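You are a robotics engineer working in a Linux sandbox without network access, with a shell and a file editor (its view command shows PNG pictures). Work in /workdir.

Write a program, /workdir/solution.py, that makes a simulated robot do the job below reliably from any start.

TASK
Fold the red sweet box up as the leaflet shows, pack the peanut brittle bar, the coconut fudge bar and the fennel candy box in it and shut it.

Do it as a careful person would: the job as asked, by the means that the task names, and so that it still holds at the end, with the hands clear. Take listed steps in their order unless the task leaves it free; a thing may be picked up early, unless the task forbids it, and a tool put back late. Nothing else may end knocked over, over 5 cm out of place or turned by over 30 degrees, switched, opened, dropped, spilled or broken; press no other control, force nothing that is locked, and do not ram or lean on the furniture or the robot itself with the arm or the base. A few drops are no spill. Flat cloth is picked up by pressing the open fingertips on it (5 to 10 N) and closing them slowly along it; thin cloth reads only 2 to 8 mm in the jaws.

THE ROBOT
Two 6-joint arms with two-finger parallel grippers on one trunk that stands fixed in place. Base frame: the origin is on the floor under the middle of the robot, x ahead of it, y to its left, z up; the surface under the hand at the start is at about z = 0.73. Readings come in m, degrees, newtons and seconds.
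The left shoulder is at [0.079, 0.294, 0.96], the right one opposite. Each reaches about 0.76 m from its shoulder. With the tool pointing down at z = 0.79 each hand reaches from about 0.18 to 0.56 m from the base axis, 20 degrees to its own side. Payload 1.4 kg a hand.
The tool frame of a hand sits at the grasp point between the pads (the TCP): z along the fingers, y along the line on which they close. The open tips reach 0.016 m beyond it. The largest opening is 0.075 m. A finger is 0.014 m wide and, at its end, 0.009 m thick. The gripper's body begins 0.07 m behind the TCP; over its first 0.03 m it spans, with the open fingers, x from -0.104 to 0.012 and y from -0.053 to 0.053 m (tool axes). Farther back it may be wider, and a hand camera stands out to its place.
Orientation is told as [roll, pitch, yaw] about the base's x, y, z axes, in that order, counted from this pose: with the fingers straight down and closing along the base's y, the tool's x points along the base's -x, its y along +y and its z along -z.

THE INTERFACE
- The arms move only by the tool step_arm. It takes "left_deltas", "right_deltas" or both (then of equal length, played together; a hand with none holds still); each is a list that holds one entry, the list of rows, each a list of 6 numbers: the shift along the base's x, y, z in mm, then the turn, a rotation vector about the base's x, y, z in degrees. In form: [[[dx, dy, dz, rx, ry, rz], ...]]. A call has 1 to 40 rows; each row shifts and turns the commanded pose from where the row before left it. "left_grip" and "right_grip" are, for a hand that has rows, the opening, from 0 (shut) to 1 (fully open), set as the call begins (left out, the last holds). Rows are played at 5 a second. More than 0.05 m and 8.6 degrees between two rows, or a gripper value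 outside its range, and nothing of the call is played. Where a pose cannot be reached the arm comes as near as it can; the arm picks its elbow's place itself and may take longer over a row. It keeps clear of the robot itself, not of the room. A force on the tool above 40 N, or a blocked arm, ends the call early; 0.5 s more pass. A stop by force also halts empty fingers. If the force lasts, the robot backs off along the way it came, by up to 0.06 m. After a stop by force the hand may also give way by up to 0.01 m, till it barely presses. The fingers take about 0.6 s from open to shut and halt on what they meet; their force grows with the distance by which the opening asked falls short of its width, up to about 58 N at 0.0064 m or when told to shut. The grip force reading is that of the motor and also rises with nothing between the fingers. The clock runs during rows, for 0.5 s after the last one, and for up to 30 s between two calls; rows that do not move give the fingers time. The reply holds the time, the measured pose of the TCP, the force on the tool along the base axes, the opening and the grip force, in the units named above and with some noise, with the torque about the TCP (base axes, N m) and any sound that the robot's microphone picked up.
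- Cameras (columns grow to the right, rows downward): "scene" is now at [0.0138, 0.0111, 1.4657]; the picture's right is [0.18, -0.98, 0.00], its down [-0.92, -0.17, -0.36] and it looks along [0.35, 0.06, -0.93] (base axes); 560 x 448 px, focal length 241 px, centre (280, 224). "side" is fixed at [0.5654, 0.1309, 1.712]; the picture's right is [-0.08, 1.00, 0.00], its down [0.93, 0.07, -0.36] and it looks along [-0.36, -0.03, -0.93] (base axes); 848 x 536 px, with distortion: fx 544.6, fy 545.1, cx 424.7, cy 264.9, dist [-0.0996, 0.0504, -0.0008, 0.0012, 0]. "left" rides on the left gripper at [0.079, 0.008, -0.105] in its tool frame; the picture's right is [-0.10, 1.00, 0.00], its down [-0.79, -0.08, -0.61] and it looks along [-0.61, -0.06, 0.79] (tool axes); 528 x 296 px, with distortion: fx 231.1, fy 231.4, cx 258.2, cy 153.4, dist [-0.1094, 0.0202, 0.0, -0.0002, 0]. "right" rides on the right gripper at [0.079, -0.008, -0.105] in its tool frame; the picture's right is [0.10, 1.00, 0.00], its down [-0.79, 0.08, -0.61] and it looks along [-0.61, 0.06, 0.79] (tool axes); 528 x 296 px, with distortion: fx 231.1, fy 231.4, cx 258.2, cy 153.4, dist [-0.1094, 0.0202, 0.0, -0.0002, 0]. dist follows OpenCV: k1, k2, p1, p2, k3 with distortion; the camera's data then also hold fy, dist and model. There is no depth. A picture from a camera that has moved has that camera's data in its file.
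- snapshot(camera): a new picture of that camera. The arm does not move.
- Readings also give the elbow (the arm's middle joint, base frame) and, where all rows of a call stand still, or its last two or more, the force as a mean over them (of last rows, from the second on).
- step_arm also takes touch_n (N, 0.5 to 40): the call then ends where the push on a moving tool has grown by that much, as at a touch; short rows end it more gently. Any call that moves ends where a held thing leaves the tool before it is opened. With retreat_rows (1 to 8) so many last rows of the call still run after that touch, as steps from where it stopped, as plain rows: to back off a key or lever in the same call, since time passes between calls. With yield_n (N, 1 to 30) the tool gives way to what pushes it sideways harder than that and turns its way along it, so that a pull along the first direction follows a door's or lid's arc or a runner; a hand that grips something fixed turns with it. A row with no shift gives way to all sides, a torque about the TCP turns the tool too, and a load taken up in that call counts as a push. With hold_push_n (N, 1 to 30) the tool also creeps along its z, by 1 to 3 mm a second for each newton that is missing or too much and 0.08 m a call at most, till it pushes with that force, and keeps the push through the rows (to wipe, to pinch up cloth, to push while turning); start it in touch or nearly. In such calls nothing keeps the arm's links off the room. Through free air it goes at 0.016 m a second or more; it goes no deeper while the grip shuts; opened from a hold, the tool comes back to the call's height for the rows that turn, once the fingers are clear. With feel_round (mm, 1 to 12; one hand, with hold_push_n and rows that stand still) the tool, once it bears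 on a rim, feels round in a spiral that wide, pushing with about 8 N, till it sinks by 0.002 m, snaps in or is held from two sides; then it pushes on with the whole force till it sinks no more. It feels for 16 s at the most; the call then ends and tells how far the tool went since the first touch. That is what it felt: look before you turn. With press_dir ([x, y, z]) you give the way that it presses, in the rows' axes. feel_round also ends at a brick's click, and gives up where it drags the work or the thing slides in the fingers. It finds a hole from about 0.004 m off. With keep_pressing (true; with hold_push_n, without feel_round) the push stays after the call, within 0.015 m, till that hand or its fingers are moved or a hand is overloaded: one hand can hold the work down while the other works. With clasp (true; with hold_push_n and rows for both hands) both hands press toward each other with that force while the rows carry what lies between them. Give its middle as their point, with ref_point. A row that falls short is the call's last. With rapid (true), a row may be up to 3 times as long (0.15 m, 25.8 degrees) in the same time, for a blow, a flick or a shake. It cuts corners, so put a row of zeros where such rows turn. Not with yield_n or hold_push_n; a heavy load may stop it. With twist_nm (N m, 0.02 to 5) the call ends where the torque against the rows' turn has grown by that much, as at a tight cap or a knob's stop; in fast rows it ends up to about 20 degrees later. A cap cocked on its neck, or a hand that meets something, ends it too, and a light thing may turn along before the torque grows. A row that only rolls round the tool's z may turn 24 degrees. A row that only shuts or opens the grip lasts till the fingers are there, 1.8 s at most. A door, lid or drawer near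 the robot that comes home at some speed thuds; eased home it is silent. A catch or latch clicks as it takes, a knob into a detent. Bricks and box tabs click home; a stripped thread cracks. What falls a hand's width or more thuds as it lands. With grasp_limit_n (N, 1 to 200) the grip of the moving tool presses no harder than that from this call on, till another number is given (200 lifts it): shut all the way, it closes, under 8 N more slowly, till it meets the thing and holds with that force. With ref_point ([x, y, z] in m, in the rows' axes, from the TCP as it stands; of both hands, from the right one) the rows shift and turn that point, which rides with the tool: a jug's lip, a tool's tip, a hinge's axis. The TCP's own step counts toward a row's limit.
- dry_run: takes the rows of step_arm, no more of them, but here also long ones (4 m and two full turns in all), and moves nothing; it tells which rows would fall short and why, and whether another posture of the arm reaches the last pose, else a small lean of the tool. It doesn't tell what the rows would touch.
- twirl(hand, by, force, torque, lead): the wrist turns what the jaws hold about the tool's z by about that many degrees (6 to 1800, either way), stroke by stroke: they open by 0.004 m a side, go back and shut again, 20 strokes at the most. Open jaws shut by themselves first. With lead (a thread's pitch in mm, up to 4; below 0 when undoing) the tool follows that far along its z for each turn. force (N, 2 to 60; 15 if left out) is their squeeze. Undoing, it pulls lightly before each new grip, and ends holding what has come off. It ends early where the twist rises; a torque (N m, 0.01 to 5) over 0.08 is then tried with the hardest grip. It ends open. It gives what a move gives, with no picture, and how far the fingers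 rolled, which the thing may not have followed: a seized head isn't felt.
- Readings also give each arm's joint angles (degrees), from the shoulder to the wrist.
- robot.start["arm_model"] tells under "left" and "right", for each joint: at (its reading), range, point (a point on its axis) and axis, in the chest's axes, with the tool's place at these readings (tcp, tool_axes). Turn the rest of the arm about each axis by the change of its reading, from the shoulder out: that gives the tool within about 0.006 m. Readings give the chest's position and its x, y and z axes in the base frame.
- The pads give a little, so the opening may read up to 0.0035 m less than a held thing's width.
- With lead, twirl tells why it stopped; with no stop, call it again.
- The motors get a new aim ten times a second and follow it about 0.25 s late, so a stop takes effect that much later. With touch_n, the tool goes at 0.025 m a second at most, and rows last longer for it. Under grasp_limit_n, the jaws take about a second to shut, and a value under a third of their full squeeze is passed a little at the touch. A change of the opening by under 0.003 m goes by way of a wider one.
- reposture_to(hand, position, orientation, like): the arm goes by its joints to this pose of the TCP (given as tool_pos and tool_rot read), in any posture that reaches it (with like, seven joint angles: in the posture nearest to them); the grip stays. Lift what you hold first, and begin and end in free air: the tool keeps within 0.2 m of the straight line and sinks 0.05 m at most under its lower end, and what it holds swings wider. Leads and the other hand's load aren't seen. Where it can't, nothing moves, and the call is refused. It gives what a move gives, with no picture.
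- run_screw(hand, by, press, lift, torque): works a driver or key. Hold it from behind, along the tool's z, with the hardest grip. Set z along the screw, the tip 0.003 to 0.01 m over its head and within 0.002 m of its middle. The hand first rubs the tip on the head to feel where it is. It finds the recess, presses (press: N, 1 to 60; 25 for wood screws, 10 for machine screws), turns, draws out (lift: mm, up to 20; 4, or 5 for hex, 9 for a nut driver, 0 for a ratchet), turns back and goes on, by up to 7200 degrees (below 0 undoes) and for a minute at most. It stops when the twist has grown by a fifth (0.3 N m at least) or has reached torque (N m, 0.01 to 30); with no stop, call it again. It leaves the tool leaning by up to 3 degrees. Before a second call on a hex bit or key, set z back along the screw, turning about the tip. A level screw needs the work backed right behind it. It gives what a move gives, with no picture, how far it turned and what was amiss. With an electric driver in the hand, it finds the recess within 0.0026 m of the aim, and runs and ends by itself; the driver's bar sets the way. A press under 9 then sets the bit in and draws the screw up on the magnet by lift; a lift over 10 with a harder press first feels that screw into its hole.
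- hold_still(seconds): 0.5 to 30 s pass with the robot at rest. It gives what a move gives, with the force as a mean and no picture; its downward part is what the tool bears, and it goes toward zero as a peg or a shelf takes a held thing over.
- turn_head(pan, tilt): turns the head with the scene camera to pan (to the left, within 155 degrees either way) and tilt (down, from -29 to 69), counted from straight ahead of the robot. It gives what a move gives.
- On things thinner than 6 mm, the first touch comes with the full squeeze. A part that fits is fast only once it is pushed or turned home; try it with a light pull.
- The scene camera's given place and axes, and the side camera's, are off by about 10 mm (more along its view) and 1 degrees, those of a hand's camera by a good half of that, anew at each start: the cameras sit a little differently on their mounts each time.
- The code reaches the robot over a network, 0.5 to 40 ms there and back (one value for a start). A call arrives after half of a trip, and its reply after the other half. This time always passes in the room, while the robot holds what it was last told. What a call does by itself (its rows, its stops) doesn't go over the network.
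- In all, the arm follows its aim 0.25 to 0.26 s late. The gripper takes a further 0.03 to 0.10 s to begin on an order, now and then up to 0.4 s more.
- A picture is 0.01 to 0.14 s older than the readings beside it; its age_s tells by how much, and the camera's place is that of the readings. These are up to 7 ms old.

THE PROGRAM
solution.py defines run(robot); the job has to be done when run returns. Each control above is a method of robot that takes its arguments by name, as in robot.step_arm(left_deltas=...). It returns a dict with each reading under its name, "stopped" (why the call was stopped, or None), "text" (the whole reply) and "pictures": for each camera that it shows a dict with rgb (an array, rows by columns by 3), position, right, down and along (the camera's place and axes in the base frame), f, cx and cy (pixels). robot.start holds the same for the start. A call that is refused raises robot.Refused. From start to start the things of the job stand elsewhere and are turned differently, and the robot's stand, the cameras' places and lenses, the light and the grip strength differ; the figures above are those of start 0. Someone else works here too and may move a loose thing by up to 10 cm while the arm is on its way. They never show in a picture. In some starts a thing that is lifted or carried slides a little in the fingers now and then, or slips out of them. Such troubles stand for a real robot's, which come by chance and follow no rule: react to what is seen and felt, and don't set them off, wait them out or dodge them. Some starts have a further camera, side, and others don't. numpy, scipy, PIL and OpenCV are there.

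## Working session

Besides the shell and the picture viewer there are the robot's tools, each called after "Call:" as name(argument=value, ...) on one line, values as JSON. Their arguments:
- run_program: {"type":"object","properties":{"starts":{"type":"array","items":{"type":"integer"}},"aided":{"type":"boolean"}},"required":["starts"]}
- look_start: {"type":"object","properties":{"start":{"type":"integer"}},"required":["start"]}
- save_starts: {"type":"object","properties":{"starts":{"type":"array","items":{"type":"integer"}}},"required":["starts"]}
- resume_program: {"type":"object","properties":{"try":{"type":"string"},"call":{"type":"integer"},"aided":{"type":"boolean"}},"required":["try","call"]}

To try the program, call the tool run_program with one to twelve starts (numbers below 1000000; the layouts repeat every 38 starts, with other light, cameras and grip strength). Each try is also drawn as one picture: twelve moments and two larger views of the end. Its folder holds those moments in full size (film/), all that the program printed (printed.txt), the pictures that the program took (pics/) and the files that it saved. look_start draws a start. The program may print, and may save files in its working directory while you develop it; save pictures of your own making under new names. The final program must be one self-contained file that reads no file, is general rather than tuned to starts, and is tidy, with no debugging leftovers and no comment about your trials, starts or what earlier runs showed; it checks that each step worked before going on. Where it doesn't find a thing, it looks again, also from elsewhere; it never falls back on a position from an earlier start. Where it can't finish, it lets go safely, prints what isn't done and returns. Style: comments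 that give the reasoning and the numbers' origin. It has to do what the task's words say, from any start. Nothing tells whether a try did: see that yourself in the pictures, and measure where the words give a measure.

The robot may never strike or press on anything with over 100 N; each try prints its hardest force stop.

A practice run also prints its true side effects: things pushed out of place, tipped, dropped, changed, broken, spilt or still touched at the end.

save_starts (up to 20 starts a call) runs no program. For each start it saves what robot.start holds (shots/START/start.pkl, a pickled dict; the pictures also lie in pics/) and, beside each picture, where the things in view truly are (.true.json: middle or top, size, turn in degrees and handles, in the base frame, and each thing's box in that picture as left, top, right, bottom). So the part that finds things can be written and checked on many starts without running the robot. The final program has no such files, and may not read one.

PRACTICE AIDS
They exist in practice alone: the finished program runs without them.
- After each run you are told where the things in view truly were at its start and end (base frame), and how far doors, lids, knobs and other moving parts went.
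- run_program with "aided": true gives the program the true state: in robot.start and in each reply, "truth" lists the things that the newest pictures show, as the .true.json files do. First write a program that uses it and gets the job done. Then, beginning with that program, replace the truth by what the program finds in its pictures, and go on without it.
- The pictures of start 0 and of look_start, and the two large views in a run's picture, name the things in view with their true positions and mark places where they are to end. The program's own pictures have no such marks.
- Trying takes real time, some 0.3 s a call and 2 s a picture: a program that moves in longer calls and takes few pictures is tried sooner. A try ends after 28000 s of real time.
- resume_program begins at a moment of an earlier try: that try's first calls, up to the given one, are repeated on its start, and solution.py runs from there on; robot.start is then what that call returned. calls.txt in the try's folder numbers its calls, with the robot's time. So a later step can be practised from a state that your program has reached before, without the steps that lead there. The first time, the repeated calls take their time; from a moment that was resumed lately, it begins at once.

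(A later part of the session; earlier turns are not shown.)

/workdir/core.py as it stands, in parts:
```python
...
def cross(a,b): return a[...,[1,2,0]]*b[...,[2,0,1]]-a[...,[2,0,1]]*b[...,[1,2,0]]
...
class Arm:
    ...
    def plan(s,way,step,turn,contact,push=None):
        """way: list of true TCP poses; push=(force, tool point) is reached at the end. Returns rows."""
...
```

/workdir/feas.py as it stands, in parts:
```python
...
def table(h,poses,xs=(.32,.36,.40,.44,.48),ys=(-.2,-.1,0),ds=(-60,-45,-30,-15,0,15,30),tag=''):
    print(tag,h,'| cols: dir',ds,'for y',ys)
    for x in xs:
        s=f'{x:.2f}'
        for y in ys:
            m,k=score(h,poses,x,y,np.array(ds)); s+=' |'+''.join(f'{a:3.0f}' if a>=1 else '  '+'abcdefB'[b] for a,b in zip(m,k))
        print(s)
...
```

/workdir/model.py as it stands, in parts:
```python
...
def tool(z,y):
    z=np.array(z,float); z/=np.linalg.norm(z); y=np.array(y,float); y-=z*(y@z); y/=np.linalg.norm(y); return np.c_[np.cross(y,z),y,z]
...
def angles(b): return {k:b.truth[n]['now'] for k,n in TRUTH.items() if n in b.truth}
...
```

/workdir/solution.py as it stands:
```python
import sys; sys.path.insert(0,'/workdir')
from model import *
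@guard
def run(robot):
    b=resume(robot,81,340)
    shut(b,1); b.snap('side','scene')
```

View /workdir/v/m.png

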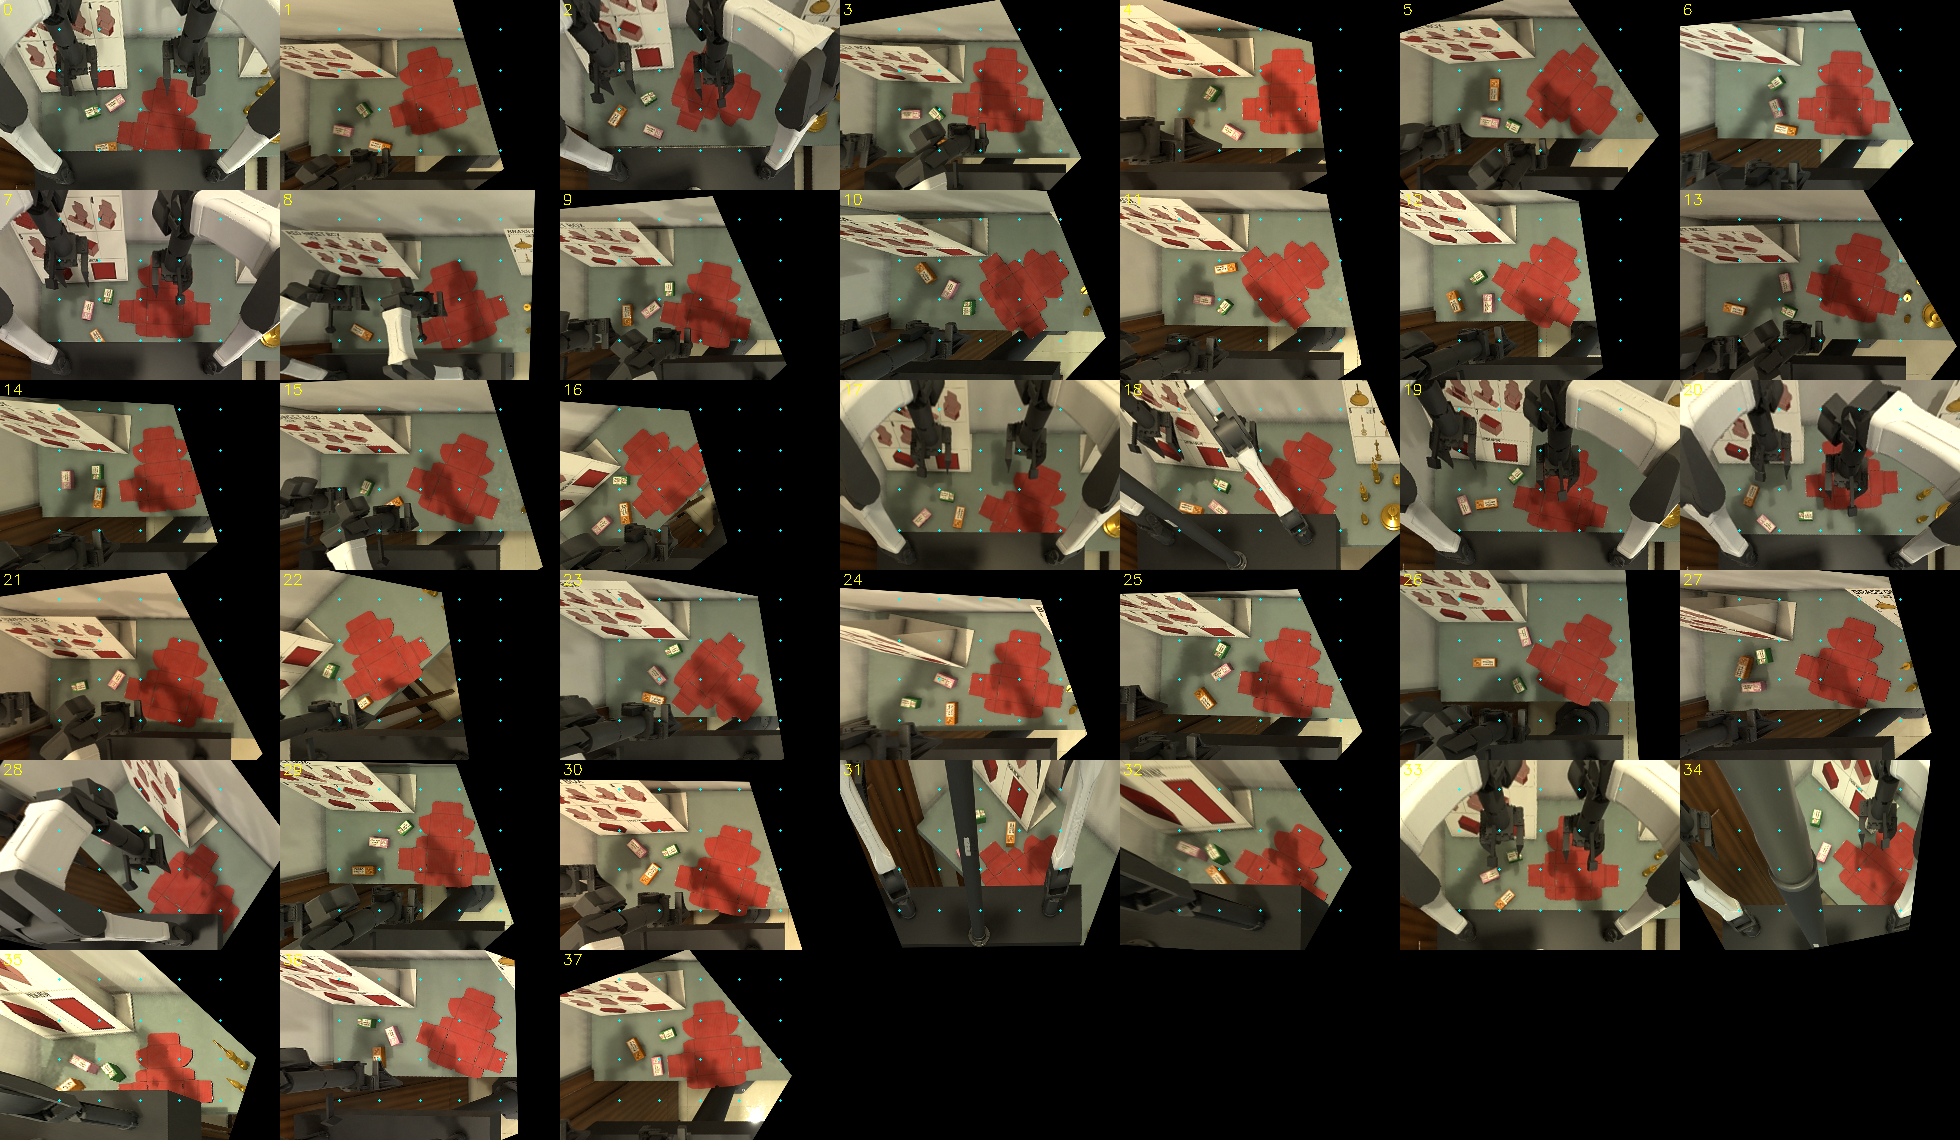

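```bash
cd /workdir
python3 -c "
import pickle,numpy as np
np.set_printoptions(precision=2,suppress=True,linewidth=190)
c=pickle.load(open('v/cal18.pkl','rb'))
for k,v in c.items(): print(k,np.degrees(v[:6]),v[6:9]*1000,np.degrees(v[9:12]),v[12:15]*1000,np.degrees(v[15:]))
print({(pickle.load(open(f'shots/{s}/start.pkl','rb'))['chest position'][2]) for s in range(38)})
s=pickle.load(open('runs/009_start3/'+sorted(__import__('os').listdir('runs/009_start3'))[-3],'rb')) if 0 else None
"; ls runs/009_start3 | head -30 | tr '\n' ' '; cat runs/009_start3/solution.py | head -40; cat t8.py | head -30; cat feas.py; python3 -c "import scipy; print(scipy.__version__)"
```

```text
(6, 'right') [-0.23  0.2   0.29 -0.13 -1.2   2.11] [ 2.42 -3.87  1.55] [-0.04 -0.56 -0.1 ] [ 1.42  0.03 -0.19] [-0.08  0.12  0.02]
(6, 'left') [-0.19 -0.06  0.23  5.49 -0.62  0.73] [24.09  3.34 -4.07] [-0.12 -0.75  0.08] [1.62 0.19 0.4 ] [ 0.16  0.02 -0.02]
(3, 'right') [-0.04  0.01  0.55  2.02  0.   -1.03] [12.93  1.46 -1.48] [ 0.04 -0.75 -0.02] [ 1.88 -0.05 -0.4 ] [-0.22  0.26 -0.01]
(3, 'left') [-0.33  0.27  0.34  2.39 -2.61 -5.  ] [11.61  2.   -2.45] [-0.05 -1.06  0.15] [ 1.38  0.13 -0.41] [ 0.04 -0.02  0.04]
(14, 'right') [-0.05  0.06  0.3  -1.35 -0.25 -2.8 ] [-2.89  1.48 -0.26] [ 0.04 -0.77 -0.02] [ 1.66 -0.19 -0.7 ] [-0.12  0.36 -0.01]
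(14, 'left') [-0.07  0.32 -0.16 -2.31 -0.03 -1.01] [-9.69 -0.61  0.28] [ 0.07 -0.87  0.03] [ 1.52 -0.06 -0.26] [0.21 0.25 0.01]
{0.96, 0.9599, 0.9598, 0.9601, 0.9602}
calls.txt film film.png p003_right.png p005_right.png p007_right.png p009_right.png p011_right.png p013_right.png p015_right.png p017_right.png p019_right.png p021_right.png p023_right.png p025_right.png p027_right.png p029_right.png p031_right.png p033_right.png p035_right.png p037_right.png p039_right.png p041_right.png p043_right.png p045_right.png p047_right.png p049_right.png p052_left.png p054_left.png p056_left.png import sys; sys.path.insert(0,'/workdir')
from vis0 import *
def run(robot):
    b=Bot(robot); rng=np.random.default_rng(1)
    Rb,pb=boxT(b.truth['red sweet box'])
    home={'left':((0.25,0.33,0.93),rpy([0,0,0])),'right':((0.25,-0.38,0.93),rpy([0,0,0]))}
    b.go(left=home['left'],step=.04)
    for h in ('right','left'):
        K=b.kin[h]; n=0; tries=0
        while n<24 and tries<20000:
            tries+=1
            R=rv([0,0,np.radians(rng.uniform(-100,100))])@rpy([rng.uniform(-30,30),rng.uniform(-25,35),0])
            look=R@np.array([-.61,0,.79])
            if look[2]>-.55: continue
            tgt=pb+Rb@np.array([rng.uniform(-.1,.1),rng.uniform(-.05,.12),0])
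            hz=rng.uniform(.17,.27); cam=tgt-look*hz/-look[2]; p=cam-R@np.array([.079,0,-.105])
            if p[2]<.79 or p[0]<.24 or p[0]>.5 or p[1]>.1: continue
            p0,Ra=b.cmd[h]; w=lg(R@Ra.T); q=b.q(h); ok=np.linalg.norm(w)<1.6
            for t in np.linspace(0,1,7):
                if not ok: break
                q,e=K.ik(p0+(p-p0)*t,rv(w*t)@Ra,q,15); ok=e<1e-3 and (t<.9 or (q>K.rng[:,0]+.06).all() and (q<K.rng[:,1]-.06).all() and q[2]>.6)
            if not ok: continue
            b.go(**{h:(p,R)},step=.04,wait=2); b.snap(h); n+=1
        b.go(**{h:home[h]},step=.04)
from t7 import *
OUT=np.array([(4.2,3.3,15),(6.4,6.8,-14),(6,19.1,-42)]); INN=np.array([(2,0.1,15.1),(-5.2,-.3,14),(-18.7,0,0),(-30.4,.8,-13),(-52.2,2.1,-38)])
def fit_mount(c,h,w=.075):
    P,T=fsamp(OUT,INN,w); k=T[:,1]!=1; P=P[k];T=T[k]; G=grad(c); R,p0=mount0(h); p=coarse(c,G,R,p0,P,T)
    for rng in (4,3,2.5): R,p,e=solve(c,*mount0(h),R,p,P,*meas(c,G,R,p,P,T,rng))
    return R,p
def boxT2(tr):
    t=tr['red sweet box']; c=np.array(t['centre'][:2]); a=np.radians(t['yaw'])
    G={'back wall':(0,91.5),'front wall':(0,-91.4),'left inner wall':(-197.1,0),'right inner wall':(197.1,0),'left outer wall':(-126,0),'right outer wall':(126,0),'left wall top':(-161.8,0),'right wall top':(161.8,0),'red sweet box':(0,0),'lid':(0,181.3),'right front ear':(116.3,-90.1),'left front ear':(-116.3,-90.1),'right back ear':(116.3,90.1),'left back ear':(-116.3,90.1)}
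    A=np.array([complex(*G[k])/1000 for k in G if k in tr and abs(tr[k].get('now',0))<2]);B=np.array([complex(*tr[k]['centre'][:2]) for k in G if k in tr and abs(tr[k].get('now',0))<2])
    z=((A-A.mean()).conj()*(B-B.mean())).sum(); z/=abs(z); c=B.mean()-z*A.mean()
    return rv([0,0,np.angle(z)]),np.array([c.real,c.imag,.73])
if __name__=='__main__':
    d=pickle.load(open('shots/6/start.pkl','rb')); P,N,I=samples(V)
    for h,fs in (('right',sorted(glob.glob('runs/004_start6/shot*_right.pkl'))[:13]+sorted(glob.glob('runs/006_start6/shot*_right.pkl'))),('left',['runs/004_start6/shot037_left.pkl','runs/007_start6/shot002_left.pkl']+sorted(glob.glob('runs/008_start6/shot*_left.pkl'))+['runs/005_start6/shot012_left.pkl'])):
        K=Kin(d['arm_model'][h]); Rm,pm=fit_mount(Cam(d['pictures'][h]),h); print(pm-mount0(h)[1])
        for f in fs:
            s=pickle.load(open(f,'rb')); c=Cam(s['pic']); Rb,pb=boxT2(s['truth']); r=s['read']
            R,p,n,e=fit(c,Rb.T@c.R,Rb.T@(c.p-pb),P,N); Rt=Rb@R@Rm.T; pt=Rb@p+pb-Rt@pm
            q=np.radians(np.array(r[h+'_joint angles'])[[0,1,3,4,5,6]]); q=K.ik(np.array(r[h+'_tool_pos']),rpy(r[h+'_tool_rot']),q)[0]
            K.rng[3]*=1.2; q1=K.ik(pt,Rt,q)[0]; K.rng[3]/=1.2
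            print(f[5:8],f[-13:-10],n,np.round(np.degrees(q)),'dq',np.round(np.degrees(q1-q),2),'dp',np.round((pt-r[h+'_tool_pos'])*1000,1),np.round(np.degrees(lg(Rt@rpy(r[h+'_tool_rot']).T)),1),'Fz',r[h+'_force'][2])
from plan import *
LO=np.array([-148,-88,25,-88,2,-118.]); HI=np.array([173,118,175,88,178,118.])
def ikv(h,p,R):
    sg=1 if h=='right' else -1; x,y,z=R[...,0],R[...,1],R[...,2]; w=p-.044*x-.1663*z-(.06,-.3*sg,.96); b=np.arctan2(w[...,1],w[...,0]); o=0*b
    r=np.stack([np.cos(b),np.sin(b),o],-1); l=np.stack([-np.sin(b),np.cos(b),o],-1); dot=lambda a,b:(a*b).sum(-1)
    th=np.arctan2(dot(z,r),z[...,2])%(2*np.pi); e1=np.cos(th)[...,None]*r-np.stack([o,o,np.sin(th)],-1); u0=np.hypot(w[...,0],w[...,1])-.02-.074*np.sin(th); u1=w[...,2]-.074*np.cos(th)
    a,f=.264,np.hypot(.06,.245); c=(u0*u0+u1*u1-a*a-f*f)/(2*a*f); e=np.arccos(np.clip(c,-1,1)); q2=np.arctan2(u0,u1)-np.arctan2(f*np.sin(e),a+f*np.cos(e)); q3=e+np.arctan2(.06,.245)
    return np.stack([sg*b,q2,np.where(c<1,q3,-c),th-q2-q3,np.arccos(np.clip(sg*dot(z,l),-1,1)),sg*np.arctan2(-dot(e1,y),dot(e1,x))],-1)/DEG
SPH=np.array([(-45,0,-85,58),(-45,0,-125,52),(-44,0,-166,52),(75,0,-115,28),(0,0,5,12),(-25,0,-40,35)],float)*MM
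def beam(p,R):
    c=p[...,None,:]+np.einsum('...ij,kj->...ki',R,SPH[:,:3]); e=np.maximum((-1,-.42,.825)-c,c-(.165,.42,.9))
    return (np.linalg.norm(np.maximum(e,0),axis=-1)+np.minimum(e.max(-1),0)-SPH[:,3]).min(-1)/MM
def score(h,poses,X,Y,D):
    X,Y,D=np.broadcast_arrays(*[np.asarray(v,float) for v in (X,Y,D)]); a=(D-90)*DEG; o=0*a
    Rb=np.stack([np.stack([np.cos(a),-np.sin(a),o],-1),np.stack([np.sin(a),np.cos(a),o],-1),np.stack([o,o,o+1],-1)],-2); pb=np.stack([X,Y,o+TABLE],-1); M=[]
    for p,R in poses:
        P=pb+Rb@(p*MM); Rw=Rb@R; q=ikv(h,P,Rw); M.append(np.concatenate([np.minimum(q-LO,HI-q),beam(P,Rw)[...,None]/2],-1))
    M=np.min(M,0); return M.min(-1),M.argmin(-1)
def table(h,poses,xs=(.32,.36,.40,.44,.48),ys=(-.2,-.1,0),ds=(-60,-45,-30,-15,0,15,30),tag=''):
    print(tag,h,'| cols: dir',ds,'for y',ys)
    for x in xs:
        s=f'{x:.2f}'
        for y in ys:
            m,k=score(h,poses,x,y,np.array(ds)); s+=' |'+''.join(f'{a:3.0f}' if a>=1 else '  '+'abcdefB'[b] for a,b in zip(m,k))
        print(s)
def pinch(panel,ang,tip,pitch,flip=1,s=(0,1),out=(1,0)):
    """hand in the panel's plane; s = in-plane direction to the free edge, leaning by pitch toward out"""
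    z=-(cos(pitch)*np.array([*s,0.])+sin(pitch)*np.array([*out,0.]))
    return on(panel,ang,(*tip,1.5),z,(0,0,flip))
1.16.1
```

```bash
mkdir -p /workdir/src; cd /workdir; cat > src/10_geometry.py <<'EOF'
"""Fold the red sweet box (a roll-end tray with a tuck lid), pack the three sweets in it and shut it.

Lengths are in mm, angles in degrees, forces in N. The world frame is the robot's base frame with z = 0 on the
table. Poses are 4 x 4 matrices, and most functions take whole arrays of them.

The box frame has its origin in the middle of the box's floor, y toward the lid and x toward the right side wall.
The box is symmetric, so every move is written for the right hand and the right side; the left hand plays it mirrored.
"""
import cv2
import numpy as np
from scipy.ndimage import distance_transform_edt, map_coordinates
from scipy.optimize import least_squares
from scipy.spatial import cKDTree
from scipy.spatial.transform import Rotation

DEG = np.pi / 180
TABLE = 730                 # height of the table in the base frame
RIGHT, LEFT = 1, -1
EYE = np.eye(4)
X, Y, Z = np.eye(3)


class Trouble(Exception):
    """A step did not go as planned: the hands let go, and the program looks again before it goes on."""


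# ---------------------------------------------------------------------------------------------------- geometry

def sin(a):
    return np.sin(a * DEG)


def cos(a):
    return np.cos(a * DEG)


def atan2(y, x):
    return np.arctan2(y, x) / DEG


def wrap(a):
    return (a + 180) % 360 - 180


def norm(v):
    return np.linalg.norm(v, axis=-1)


def unit(v):
    return v / np.maximum(norm(v), 1e-9)[..., None]


def dot(a, b):
    return (a * b).sum(-1)


def vector(*parts):
    return np.stack(np.broadcast_arrays(*parts), -1).astype(float)


def twist(axis, point=(0, 0, 0)):
    """Generator of the turns about a line."""
    matrix = np.zeros((4, 4))
    matrix[:3, :3] = np.cross(np.eye(3), axis)
    matrix[:3, 3] = -matrix[:3, :3] @ point
    return matrix


def screw(generator, angle):
    angle = np.asarray(angle)[..., None, None]
    return EYE + sin(angle) * generator + (1 - cos(angle)) * (generator @ generator)


TWISTS = [twist(axis) for axis in (X, Y, Z)]


def rx(angle):
    return screw(TWISTS[0], angle)


def ry(angle):
    return screw(TWISTS[1], angle)


def rz(angle):
    return screw(TWISTS[2], angle)


def shift(offset):
    pose = np.tile(EYE, np.shape(offset)[:-1] + (1, 1))
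    pose[..., :3, 3] = offset
    return pose


def frame(x, y, z, origin=(0, 0, 0)):
    pose = shift(origin + 0. * z)
    pose[..., :3, :3] = np.stack([x, y, z], -1)
    return pose


def nudge(step):
    """Pose from a shift and a rotation vector (six numbers)."""
    pose = shift(step[..., :3])
    turns = Rotation.from_rotvec(step[..., 3:].reshape(-1, 3), degrees=True)
    pose[..., :3, :3] = turns.as_matrix().reshape(pose[..., :3, :3].shape)
    return pose


def difference(a, b):
    """The shift and the rotation vector that lead from pose b to pose a."""
    turn = a[..., :3, :3] @ np.swapaxes(b[..., :3, :3], -1, -2)
    turn = Rotation.from_matrix(turn.reshape(-1, 3, 3)).as_rotvec(degrees=True).reshape(turn.shape[:-1])
    return np.concatenate([a[..., :3, 3] - b[..., :3, 3], turn], -1)


def between(a, b, t):
    """Poses on the straight way from a to b."""
    part = nudge(np.multiply.outer(t, difference(b, a)))
    part[..., :3, :3] = part[..., :3, :3] @ a[:3, :3]
    part[..., :3, 3] += a[:3, 3]
    return part


inv = np.linalg.inv


def put(pose, points):
    """Points (one, or rows of them) carried by a pose or by an array of poses."""
    if np.ndim(points) == 1:
        return pose[..., :3, :3] @ points + pose[..., :3, 3]
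    return points @ np.swapaxes(pose[..., :3, :3], -1, -2) + pose[..., None, :3, 3]


def lying(x, y, yaw):
    """Pose of a thing on the table."""
    return shift(vector(x, y, 0)) @ rz(yaw)


def place_of(pose):
    return vector(pose[..., 0, 3], pose[..., 1, 3], atan2(pose[..., 1, 0], pose[..., 0, 0]))


class Grid:
    """Square cells over a rectangle; arrays over it are indexed by x, then y."""

    def __init__(self, low, high, cell):
        self.low, self.cell = np.array(low, float), cell
        xs, ys = (np.arange(a, b, cell) for a, b in zip(low, high))
        self.points = vector(xs[:, None], ys, 0)
        self.shape = np.array(self.points.shape[:2])

    def index(self, points):
        return (points[..., :2] - self.low) / self.cell

    def read(self, values, points):
        i = np.clip(np.rint(self.index(points)).astype(int), 0, self.shape - 1)
        return values[i[..., 0], i[..., 1]]

    def fill(self, *outlines):
        mask = np.zeros(self.shape, np.uint8)
        for outline in outlines:
            cv2.fillPoly(mask, [np.rint(16 * self.index(outline)[:, ::-1]).astype(np.int32)], 1, shift=4)
        return mask > 0

    def distance(self, mask):
        """Distance from the marked cells; negative among them."""
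        return self.cell * (distance_transform_edt(~mask) - distance_transform_edt(mask)).astype(np.float32)

EOF
cat > src/20_blank.py <<'EOF'

# ---------------------------------------------------------------------------------------------------- the box

CARD = 3                    # thickness; the creases turn about the card's middle


def mirrored(outline):
    return [(-x, y) for x, y in outline[::-1]]


def whole(half):
    return half + mirrored(half)


# The flat blank, measured in rectified pictures. For each panel: its parent, a point of its crease, the direction
# from the crease to its free end, and its outline (counterclockwise). Angles are 0 when flat, positive folded in.
EAR = [(89.9, 62.8), (142, 62.8), (145.3, 65.5), (145.3, 106), (123, 119.5), (89.9, 122.5)]
PANELS = {
    'base': (None, (0, 0), X, whole([(93.3, -59), (93.3, 59)])),
    'front': ('base', (0, -59), -Y, whole([(0, -113.5), (7.4, -116.6), (10.5, -124), (89.9, -123.5), (89.9, -59)])),
    'back': ('base', (0, 59), Y, whole([(89.9, 59), (89.9, 123.8)])),
    'lid': ('back', (0, 123.8), Y, whole([(82, 123.8), (82, 238.5)])),
    'flap': ('lid', (0, 238.5), Y, whole([(78.3, 238.5), (78.3, 279), (75.8, 288), (69, 294.8), (60, 297.3)])),
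}
SIDE_PANELS = {
    'front ear': ('front', (89.9, 0), X, [(x, -y) for x, y in EAR[::-1]]),
    'back ear': ('back', (89.9, 0), X, EAR),
    'outer': ('base', (93.3, 0), X, [(93.3, -60.3), (158.3, -60.3), (158.3, 60.3), (93.3, 60.3)]),
    'top': ('outer', (158.3, 0), X, [(158.3, -56), (165.1, -56), (165.1, 56), (158.3, 56)]),
    'inner': ('top', (165.1, 0), X, [(165.1, -56), (228.5, -54), (228.5, 54), (165.1, 56)]),
    'wing': ('lid', (82, 0), X, [(82, 126.5), (95, 129.5), (108, 137.5), (124, 153.5), (138.5, 175),
                                 (138.5, 212.5), (82, 232)]),
}


def on_side(name, side):
    return 'left ' + name if side == LEFT and name in SIDE_PANELS else name


PANELS |= SIDE_PANELS
PANELS |= {on_side(name, LEFT): (on_side(parent, LEFT), (-x, y), -out, mirrored(outline))
           for name, (parent, (x, y), out, outline) in SIDE_PANELS.items()}
NAMES = list(PANELS)
PARENTS = [NAMES.index(parent or 'base') for parent, _, _, _ in PANELS.values()]
OUTLINES = [vector(*np.transpose(outline), CARD / 2) for _, _, _, outline in PANELS.values()]
CREASES = np.array([twist(np.cross(out, Z), (*point, CARD / 2)) for _, point, out, _ in PANELS.values()])
RIDES_ON = np.eye(len(NAMES), dtype=bool)           # [i, j]: panel i moves when crease j turns
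for child, parent in enumerate(PARENTS):
    RIDES_ON[child] |= RIDES_ON[parent]

SHEET = Grid((-290, -185), (290, 360), 1)
OUTSIDE = [SHEET.distance(SHEET.fill(outline)) for outline in OUTLINES]      # in-plane distance from each panel
MIDDLE = np.array([0, 59, 0.])                      # the flat blank's centre of area


def frames(angles):
    """For each panel, the pose that takes it from the flat blank to its folded place in the box frame."""
    poses = screw(CREASES, [angles.get(name, 0) for name in NAMES])
    for child, parent in enumerate(PARENTS):
        poses[child] = poses[parent] @ poses[child]
    return poses


def panel(name, angles):
    return frames(angles)[NAMES.index(name)]


def corners(angles):
    return np.vstack([put(pose, outline) for pose, outline in zip(frames(angles), OUTLINES)])


def card_distance(points, angles):
    """Distance from points in the box frame to the nearest panel."""
    nearest = np.inf
    for pose, outside in zip(inv(frames(angles)), OUTSIDE):
        flat = put(pose, points)
        nearest = np.minimum(nearest, np.hypot(np.maximum(SHEET.read(outside, flat), 0), flat[..., 2] - CARD / 2))
    return nearest - CARD / 2


def edge_samples(spacing):
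    """Points along all panel outlines, with their outward normals and their panels' numbers."""
    rows = []
    for number, outline in enumerate(OUTLINES):
        for a, b in zip(outline, np.roll(outline, -1, 0)):
            count = int(norm(b - a) / spacing)
            rows += [(*(a + (b - a) * (i + .5) / count), *np.cross(unit(b - a), Z), number) for i in range(count)]
    rows = np.array(rows)
    return rows[:, :3], rows[:, 3:6], rows[:, 6].astype(int)

EOF
cat > src/30_arm.py <<'EOF'

# ---------------------------------------------------------------------------------------------------- the arms

# The joints are soft. These figures, per joint from the shoulder out, were fitted to the hand cameras' true places.
FRICTION = np.array([.27, .85, .6, .5, .42, .45])       # how far a moving joint trails its command
SAG = np.array([.03, -.1, .35, -.2, 0, .03])            # where it rests, counted from its command
SOFTNESS = 1 / DEG / np.array([72, 65, 80, 12, 12.5, 12.5])     # degrees for each N m of outer load
FLEX = np.array([0, .05, .01, .48, .86, .71])           # unread bending, degrees for each N m of the arm's weight
GIVE = np.array([.06, .07, .06, .07, .11, .1])          # unread share of the lag behind the command
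MASSES = np.array([0, 1.4, 1, .5, .4, .6])              # kg, the link after each joint

# What differs from start to start, with its mean and spread: the six joints' zeros, the shift and turn of the
# shoulder, and the shift and turn of the tool.
ERROR_MEAN = np.array([0, 0, .3, 0, 0, 0, 0, 0, 0, 0, -.85, 0, 1.65, 0, 0, 0, 0, 0])
ERROR_SPREAD = np.array([.3, .4, .4, 3, 2, 3, 12, 4, 4, .2, .3, .2, .5, .5, .5, .3, .3, .3])


class Arm:
    """Where an arm truly is, and which commands put it where it should be."""

    def __init__(self, side, start):
        self.side, self.name = side, 'right' if side == RIGHT else 'left'
        model = start['arm_model'][self.name]
        self.live = [0, 1, 3, 4, 5, 6]                  # the third of the seven listed joints is a dummy
        chest = Z * (1000 * start['chest position'][2] - TABLE)
        self.axes = unit(np.array(model['axis'], float)[self.live])
        self.points = 1000 * np.array(model['point'])[self.live] + chest
        self.twists = np.array([twist(axis, point) for axis, point in zip(self.axes, self.points)])
        self.zero = np.array(model['at'])[self.live]
        self.low, self.high = np.array(model['range'], float)[self.live].T
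        left, _, right = np.linalg.svd(np.array(model['tool_axes']))
        self.tool = frame(*(left @ right), 1000 * np.array(model['tcp']) + chest)
        self.errors = ERROR_MEAN.copy()
        self.read(start)
        self.reset()

    def read(self, reply):
        roll, pitch, yaw = reply[self.name + '_tool_rot']
        position = 1000 * np.array(reply[self.name + '_tool_pos']) - TABLE * Z
        self.reported = shift(position) @ rz(yaw) @ ry(pitch) @ rx(roll) @ ry(180)
        # The joints are told to 0.1 degree only, so they are trimmed to fit the finer tool position.
        joints = np.array(reply[self.name + '_joint angles'])[self.live]
        pose, axes, points = self.forward(joints)
        lever = np.cross(axes, pose[:3, 3] - points) * DEG
        self.joints = joints + lever @ np.linalg.solve(lever.T @ lever + 12 * np.eye(3), position - pose[:3, 3])
        self.width = 1000 * reply[self.name + '_gripper_width']

    def reset(self):
        """After a stop the robot takes the measured pose as its command."""
        self.command, self.commanded = self.reported, self.joints
        self.planned, self.lead = self.joints, np.zeros(6)
        self.aim = self.pose()
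        self.force, self.point = np.zeros(3), np.zeros(3)

    def forward(self, joints):
        """The ideal arm's tool pose, joint axes and a point on each axis."""
        links = screw(self.twists, joints - self.zero)
        for i in range(1, 6):
            links[..., i, :, :] = links[..., i - 1, :, :] @ links[..., i, :, :]
        axes = dot(links[..., :3, :3], self.axes[:, None])
        points = dot(links[..., :3, :3], self.points[:, None]) + links[..., :3, 3]
        return links[..., 5, :, :] @ self.tool, axes, points

    def true(self, joints, lag=0, errors=None):
        """Like forward, with the arm's errors and its bending under its own weight."""
        errors = self.errors if errors is None else errors
        pose, axes, points = self.forward(joints)
        centres = (points + points[..., [0, 2, 3, 4, 4, 5], :]) / 2
        centres[..., 4, :], centres[..., 5, :] = points[..., 5, :], put(pose, -100 * Z)
        outward = np.triu(np.ones((6, 6))) * MASSES
        weight = -9.81e-3 * np.cross(axes, outward @ centres - outward.sum(1)[:, None] * points)[..., 2]
        lag = lag + np.zeros(6)
        play = .2 * np.tanh(lag / .17) * (np.arange(6) == 0)        # backlash of the first joint
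        pose, axes, points = self.forward(joints + errors[..., :6] + FLEX * weight + GIVE * lag + play)
        shoulder = shift(self.points[0]) @ nudge(errors[..., 6:12]) @ shift(-self.points[0])
        return shoulder @ pose @ nudge(errors[..., 12:]), axes, points

    def pose(self):
        return self.true(self.joints, self.joints - self.commanded)[0]

    def inverse(self, pose):
        """Joint readings for tool poses in closed form, good to a degree or so. The lengths are the arm model's."""
        x, y, z = np.moveaxis(pose[..., :3, :3], -1, 0)
        wrist = put(pose, np.array([-44, 0, -166.3])) - self.errors[6:9] - (*self.points[0, :2], self.points[1, 2])
        bearing = atan2(wrist[..., 1], wrist[..., 0])
        out, across = vector(cos(bearing), sin(bearing), 0), vector(-sin(bearing), cos(bearing), 0)
        pitch = atan2(dot(z, out), z[..., 2]) % 360
        ahead = cos(pitch)[..., None] * out - sin(pitch)[..., None] * Z
        u, v = norm(wrist[..., :2]) - 20 - 74 * sin(pitch), wrist[..., 2] - 74 * cos(pitch)
        upper, fore, crook = 264, np.hypot(60, 245), atan2(60, 245)
        stretch = (u * u + v * v - upper ** 2 - fore ** 2) / (2 * upper * fore)
        bend = np.arccos(np.clip(stretch, -1, 1)) / DEG
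        shoulder = atan2(u, v) - atan2(fore * sin(bend), upper + fore * cos(bend))
        elbow = bend + crook
        joints = vector(self.side * bearing, shoulder, elbow - 200 * np.maximum(stretch - 1, 0),
                        pitch - shoulder - elbow, np.arccos(np.clip(self.side * dot(z, across), -1, 1)) / DEG,
                        self.side * atan2(-dot(ahead, y), dot(ahead, x)))
        return joints - self.errors[:6]

    def margin(self, joints):
        """Degrees to the nearest joint limit; an elbow under 25 degrees counts as stretched out."""
        return np.minimum(np.minimum(joints - self.low, self.high - joints).min(-1), joints[..., 2] - 25)

    def solve(self, poses, lag=0, joints=None):
        """Joint readings at which the tool truly has these poses, and by how much each pose is missed."""
        joints = self.inverse(poses) if joints is None else joints
        weights = np.array([1, 1, 1, 3.5, 3.5, 3.5])                # a degree counts as 3.5 mm
        for _ in range(10):
            joints = np.clip(joints, self.low + .6, self.high - .6)
            pose, axes, points = self.true(joints, lag)
            miss = difference(poses, pose) * weights
            if np.abs(miss).max() < .05:
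                break
            effect = np.concatenate([np.cross(axes, pose[..., None, :3, 3] - points) * DEG, axes], -1) * weights
            normal = effect @ np.swapaxes(effect, -1, -2) + .003 * np.eye(6)
            joints = joints + np.clip(np.linalg.solve(normal, effect @ miss[..., None])[..., 0], -15, 15)
        return np.clip(joints, self.low + .6, self.high - .6), norm(miss)

    def torques(self, joints, force, point):
        """N m at each joint for a force at a point of the tool."""
        pose, axes, points = self.forward(joints)
        return np.cross(axes, put(pose, point)[..., None, :] - points) @ force / 1000

    def rows(self, poses, force, point):
        """Rows for step_arm that take the tool through the poses while its push changes to the given force.

        Each joint is commanded ahead by its friction, in the direction in which it moves, and by its share of the
        force: that is all that makes the soft arm arrive within a millimetre, or press with a known force.
        """
        joints, miss = self.solve(poses, -self.lead)
        if miss.max() > 20:
            raise Trouble(f'the {self.name} arm cannot reach')
        share = np.linspace(0, 1, len(poses) + 1)[1:, None]
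        load = SOFTNESS * ((1 - share) * self.torques(joints, self.force, self.point)
                           + share * self.torques(joints, force, point))
        joints = self.solve(poses, -self.lead - load, joints)[0]
        pressing = self.force.any()
        last = self.planned if pressing else self.joints
        leads = [self.lead if pressing else self.commanded - self.joints + SAG]
        for change in np.diff(np.vstack([last, joints]), axis=0):
            leads.append(np.clip(leads[-1] + 4 * change, -FRICTION, FRICTION))
        joints = self.solve(poses, -np.array(leads[1:]) - load, joints)[0]
        commanded = np.clip(joints + leads[1:] + load - SAG, self.low + .6, self.high - .6)
        commands = np.concatenate([[self.command], self.forward(commanded)[0]])
        self.command, self.commanded, self.planned, self.lead = commands[-1], commanded[-1], joints[-1], leads[-1]
        self.aim, self.force, self.point = poses[-1], force, point
        rows = difference(commands[1:], commands[:-1])
        parts = 1 + np.maximum(norm(rows[:, :3]) / 49, norm(rows[:, 3:]) / 8.5).astype(int)     # a row's limits
        return np.repeat(rows / parts[:, None], parts, 0)

EOF
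cat > t31.py <<'EOF'
import pickle,time,numpy as np
G={}; exec(''.join(open('src/'+f).read() for f in ('10_geometry.py','20_blank.py','30_arm.py')),G)
import core
d=pickle.load(open('shots/3/start.pkl','rb')); cal=pickle.load(open('v/cal18.pkl','rb'))
for s,h in ((1,'right'),(-1,'left')):
    a=G['Arm'](s,d); o=core.Arm(h,d); c=cal[3,h]; o.cal=c; a.errors=c*np.r_[[57.296]*6,[1000]*3,[57.296]*3,[1000]*3,[57.296]*3]
    q=a.joints+np.random.randn(6)*15; lag=np.random.randn(6)*.5
    T=a.true(q,lag)[0]; p,R=o.true(np.radians(q),np.radians(lag))[:2]; print(T[:3,3]-p*1000+(0,0,730),np.abs(T[:3,:3]-R).max(), a.joints-np.degrees(o.q))
    print(a.inverse(T)-q,a.solve(T,lag)[0]-q)
    a.reset(); t=time.time(); r=a.rows(G['between'](a.aim,T,np.linspace(0,1,11)[1:]),np.array([0,0,-5.]),np.array([0,0,16.])); print(time.time()-t,r.sum(0))
    o.aim=o.pose(); print(np.sum(o.plan([(p,R)],.01,2,False,(np.array([0,0,-5.]),np.array([0,0,.016]))),0))
EOF
python3 t31.py
```

```text
[ 0. -0.  0.] 1.1637509393924717e-06 [-0. -0. -0. -0.  0. -0.]
[-0.13 -0.83  0.35  0.17  0.11  0.08] [-0.01  0.01 -0.02  0.02  0.   -0.01]
0.008733987808227539 [  13.59 -106.43  115.88   13.74   -2.64  -24.19]
[  13.77 -105.81  116.11   13.97   -2.64  -24.07]
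[0. 0. 0.] 6.680557224414407e-06 [ 0. -0.  0.  0. -0. -0.]
[ 0.17 -1.16  0.37  0.09  0.46  0.29] [-0.  0. -0. -0.  0. -0.]
0.00837850570678711 [-11.1  -65.74  -6.97   3.82  -0.4  -13.3 ]
[-10.64 -65.58  -6.84   3.9   -0.55 -13.3 ]
```

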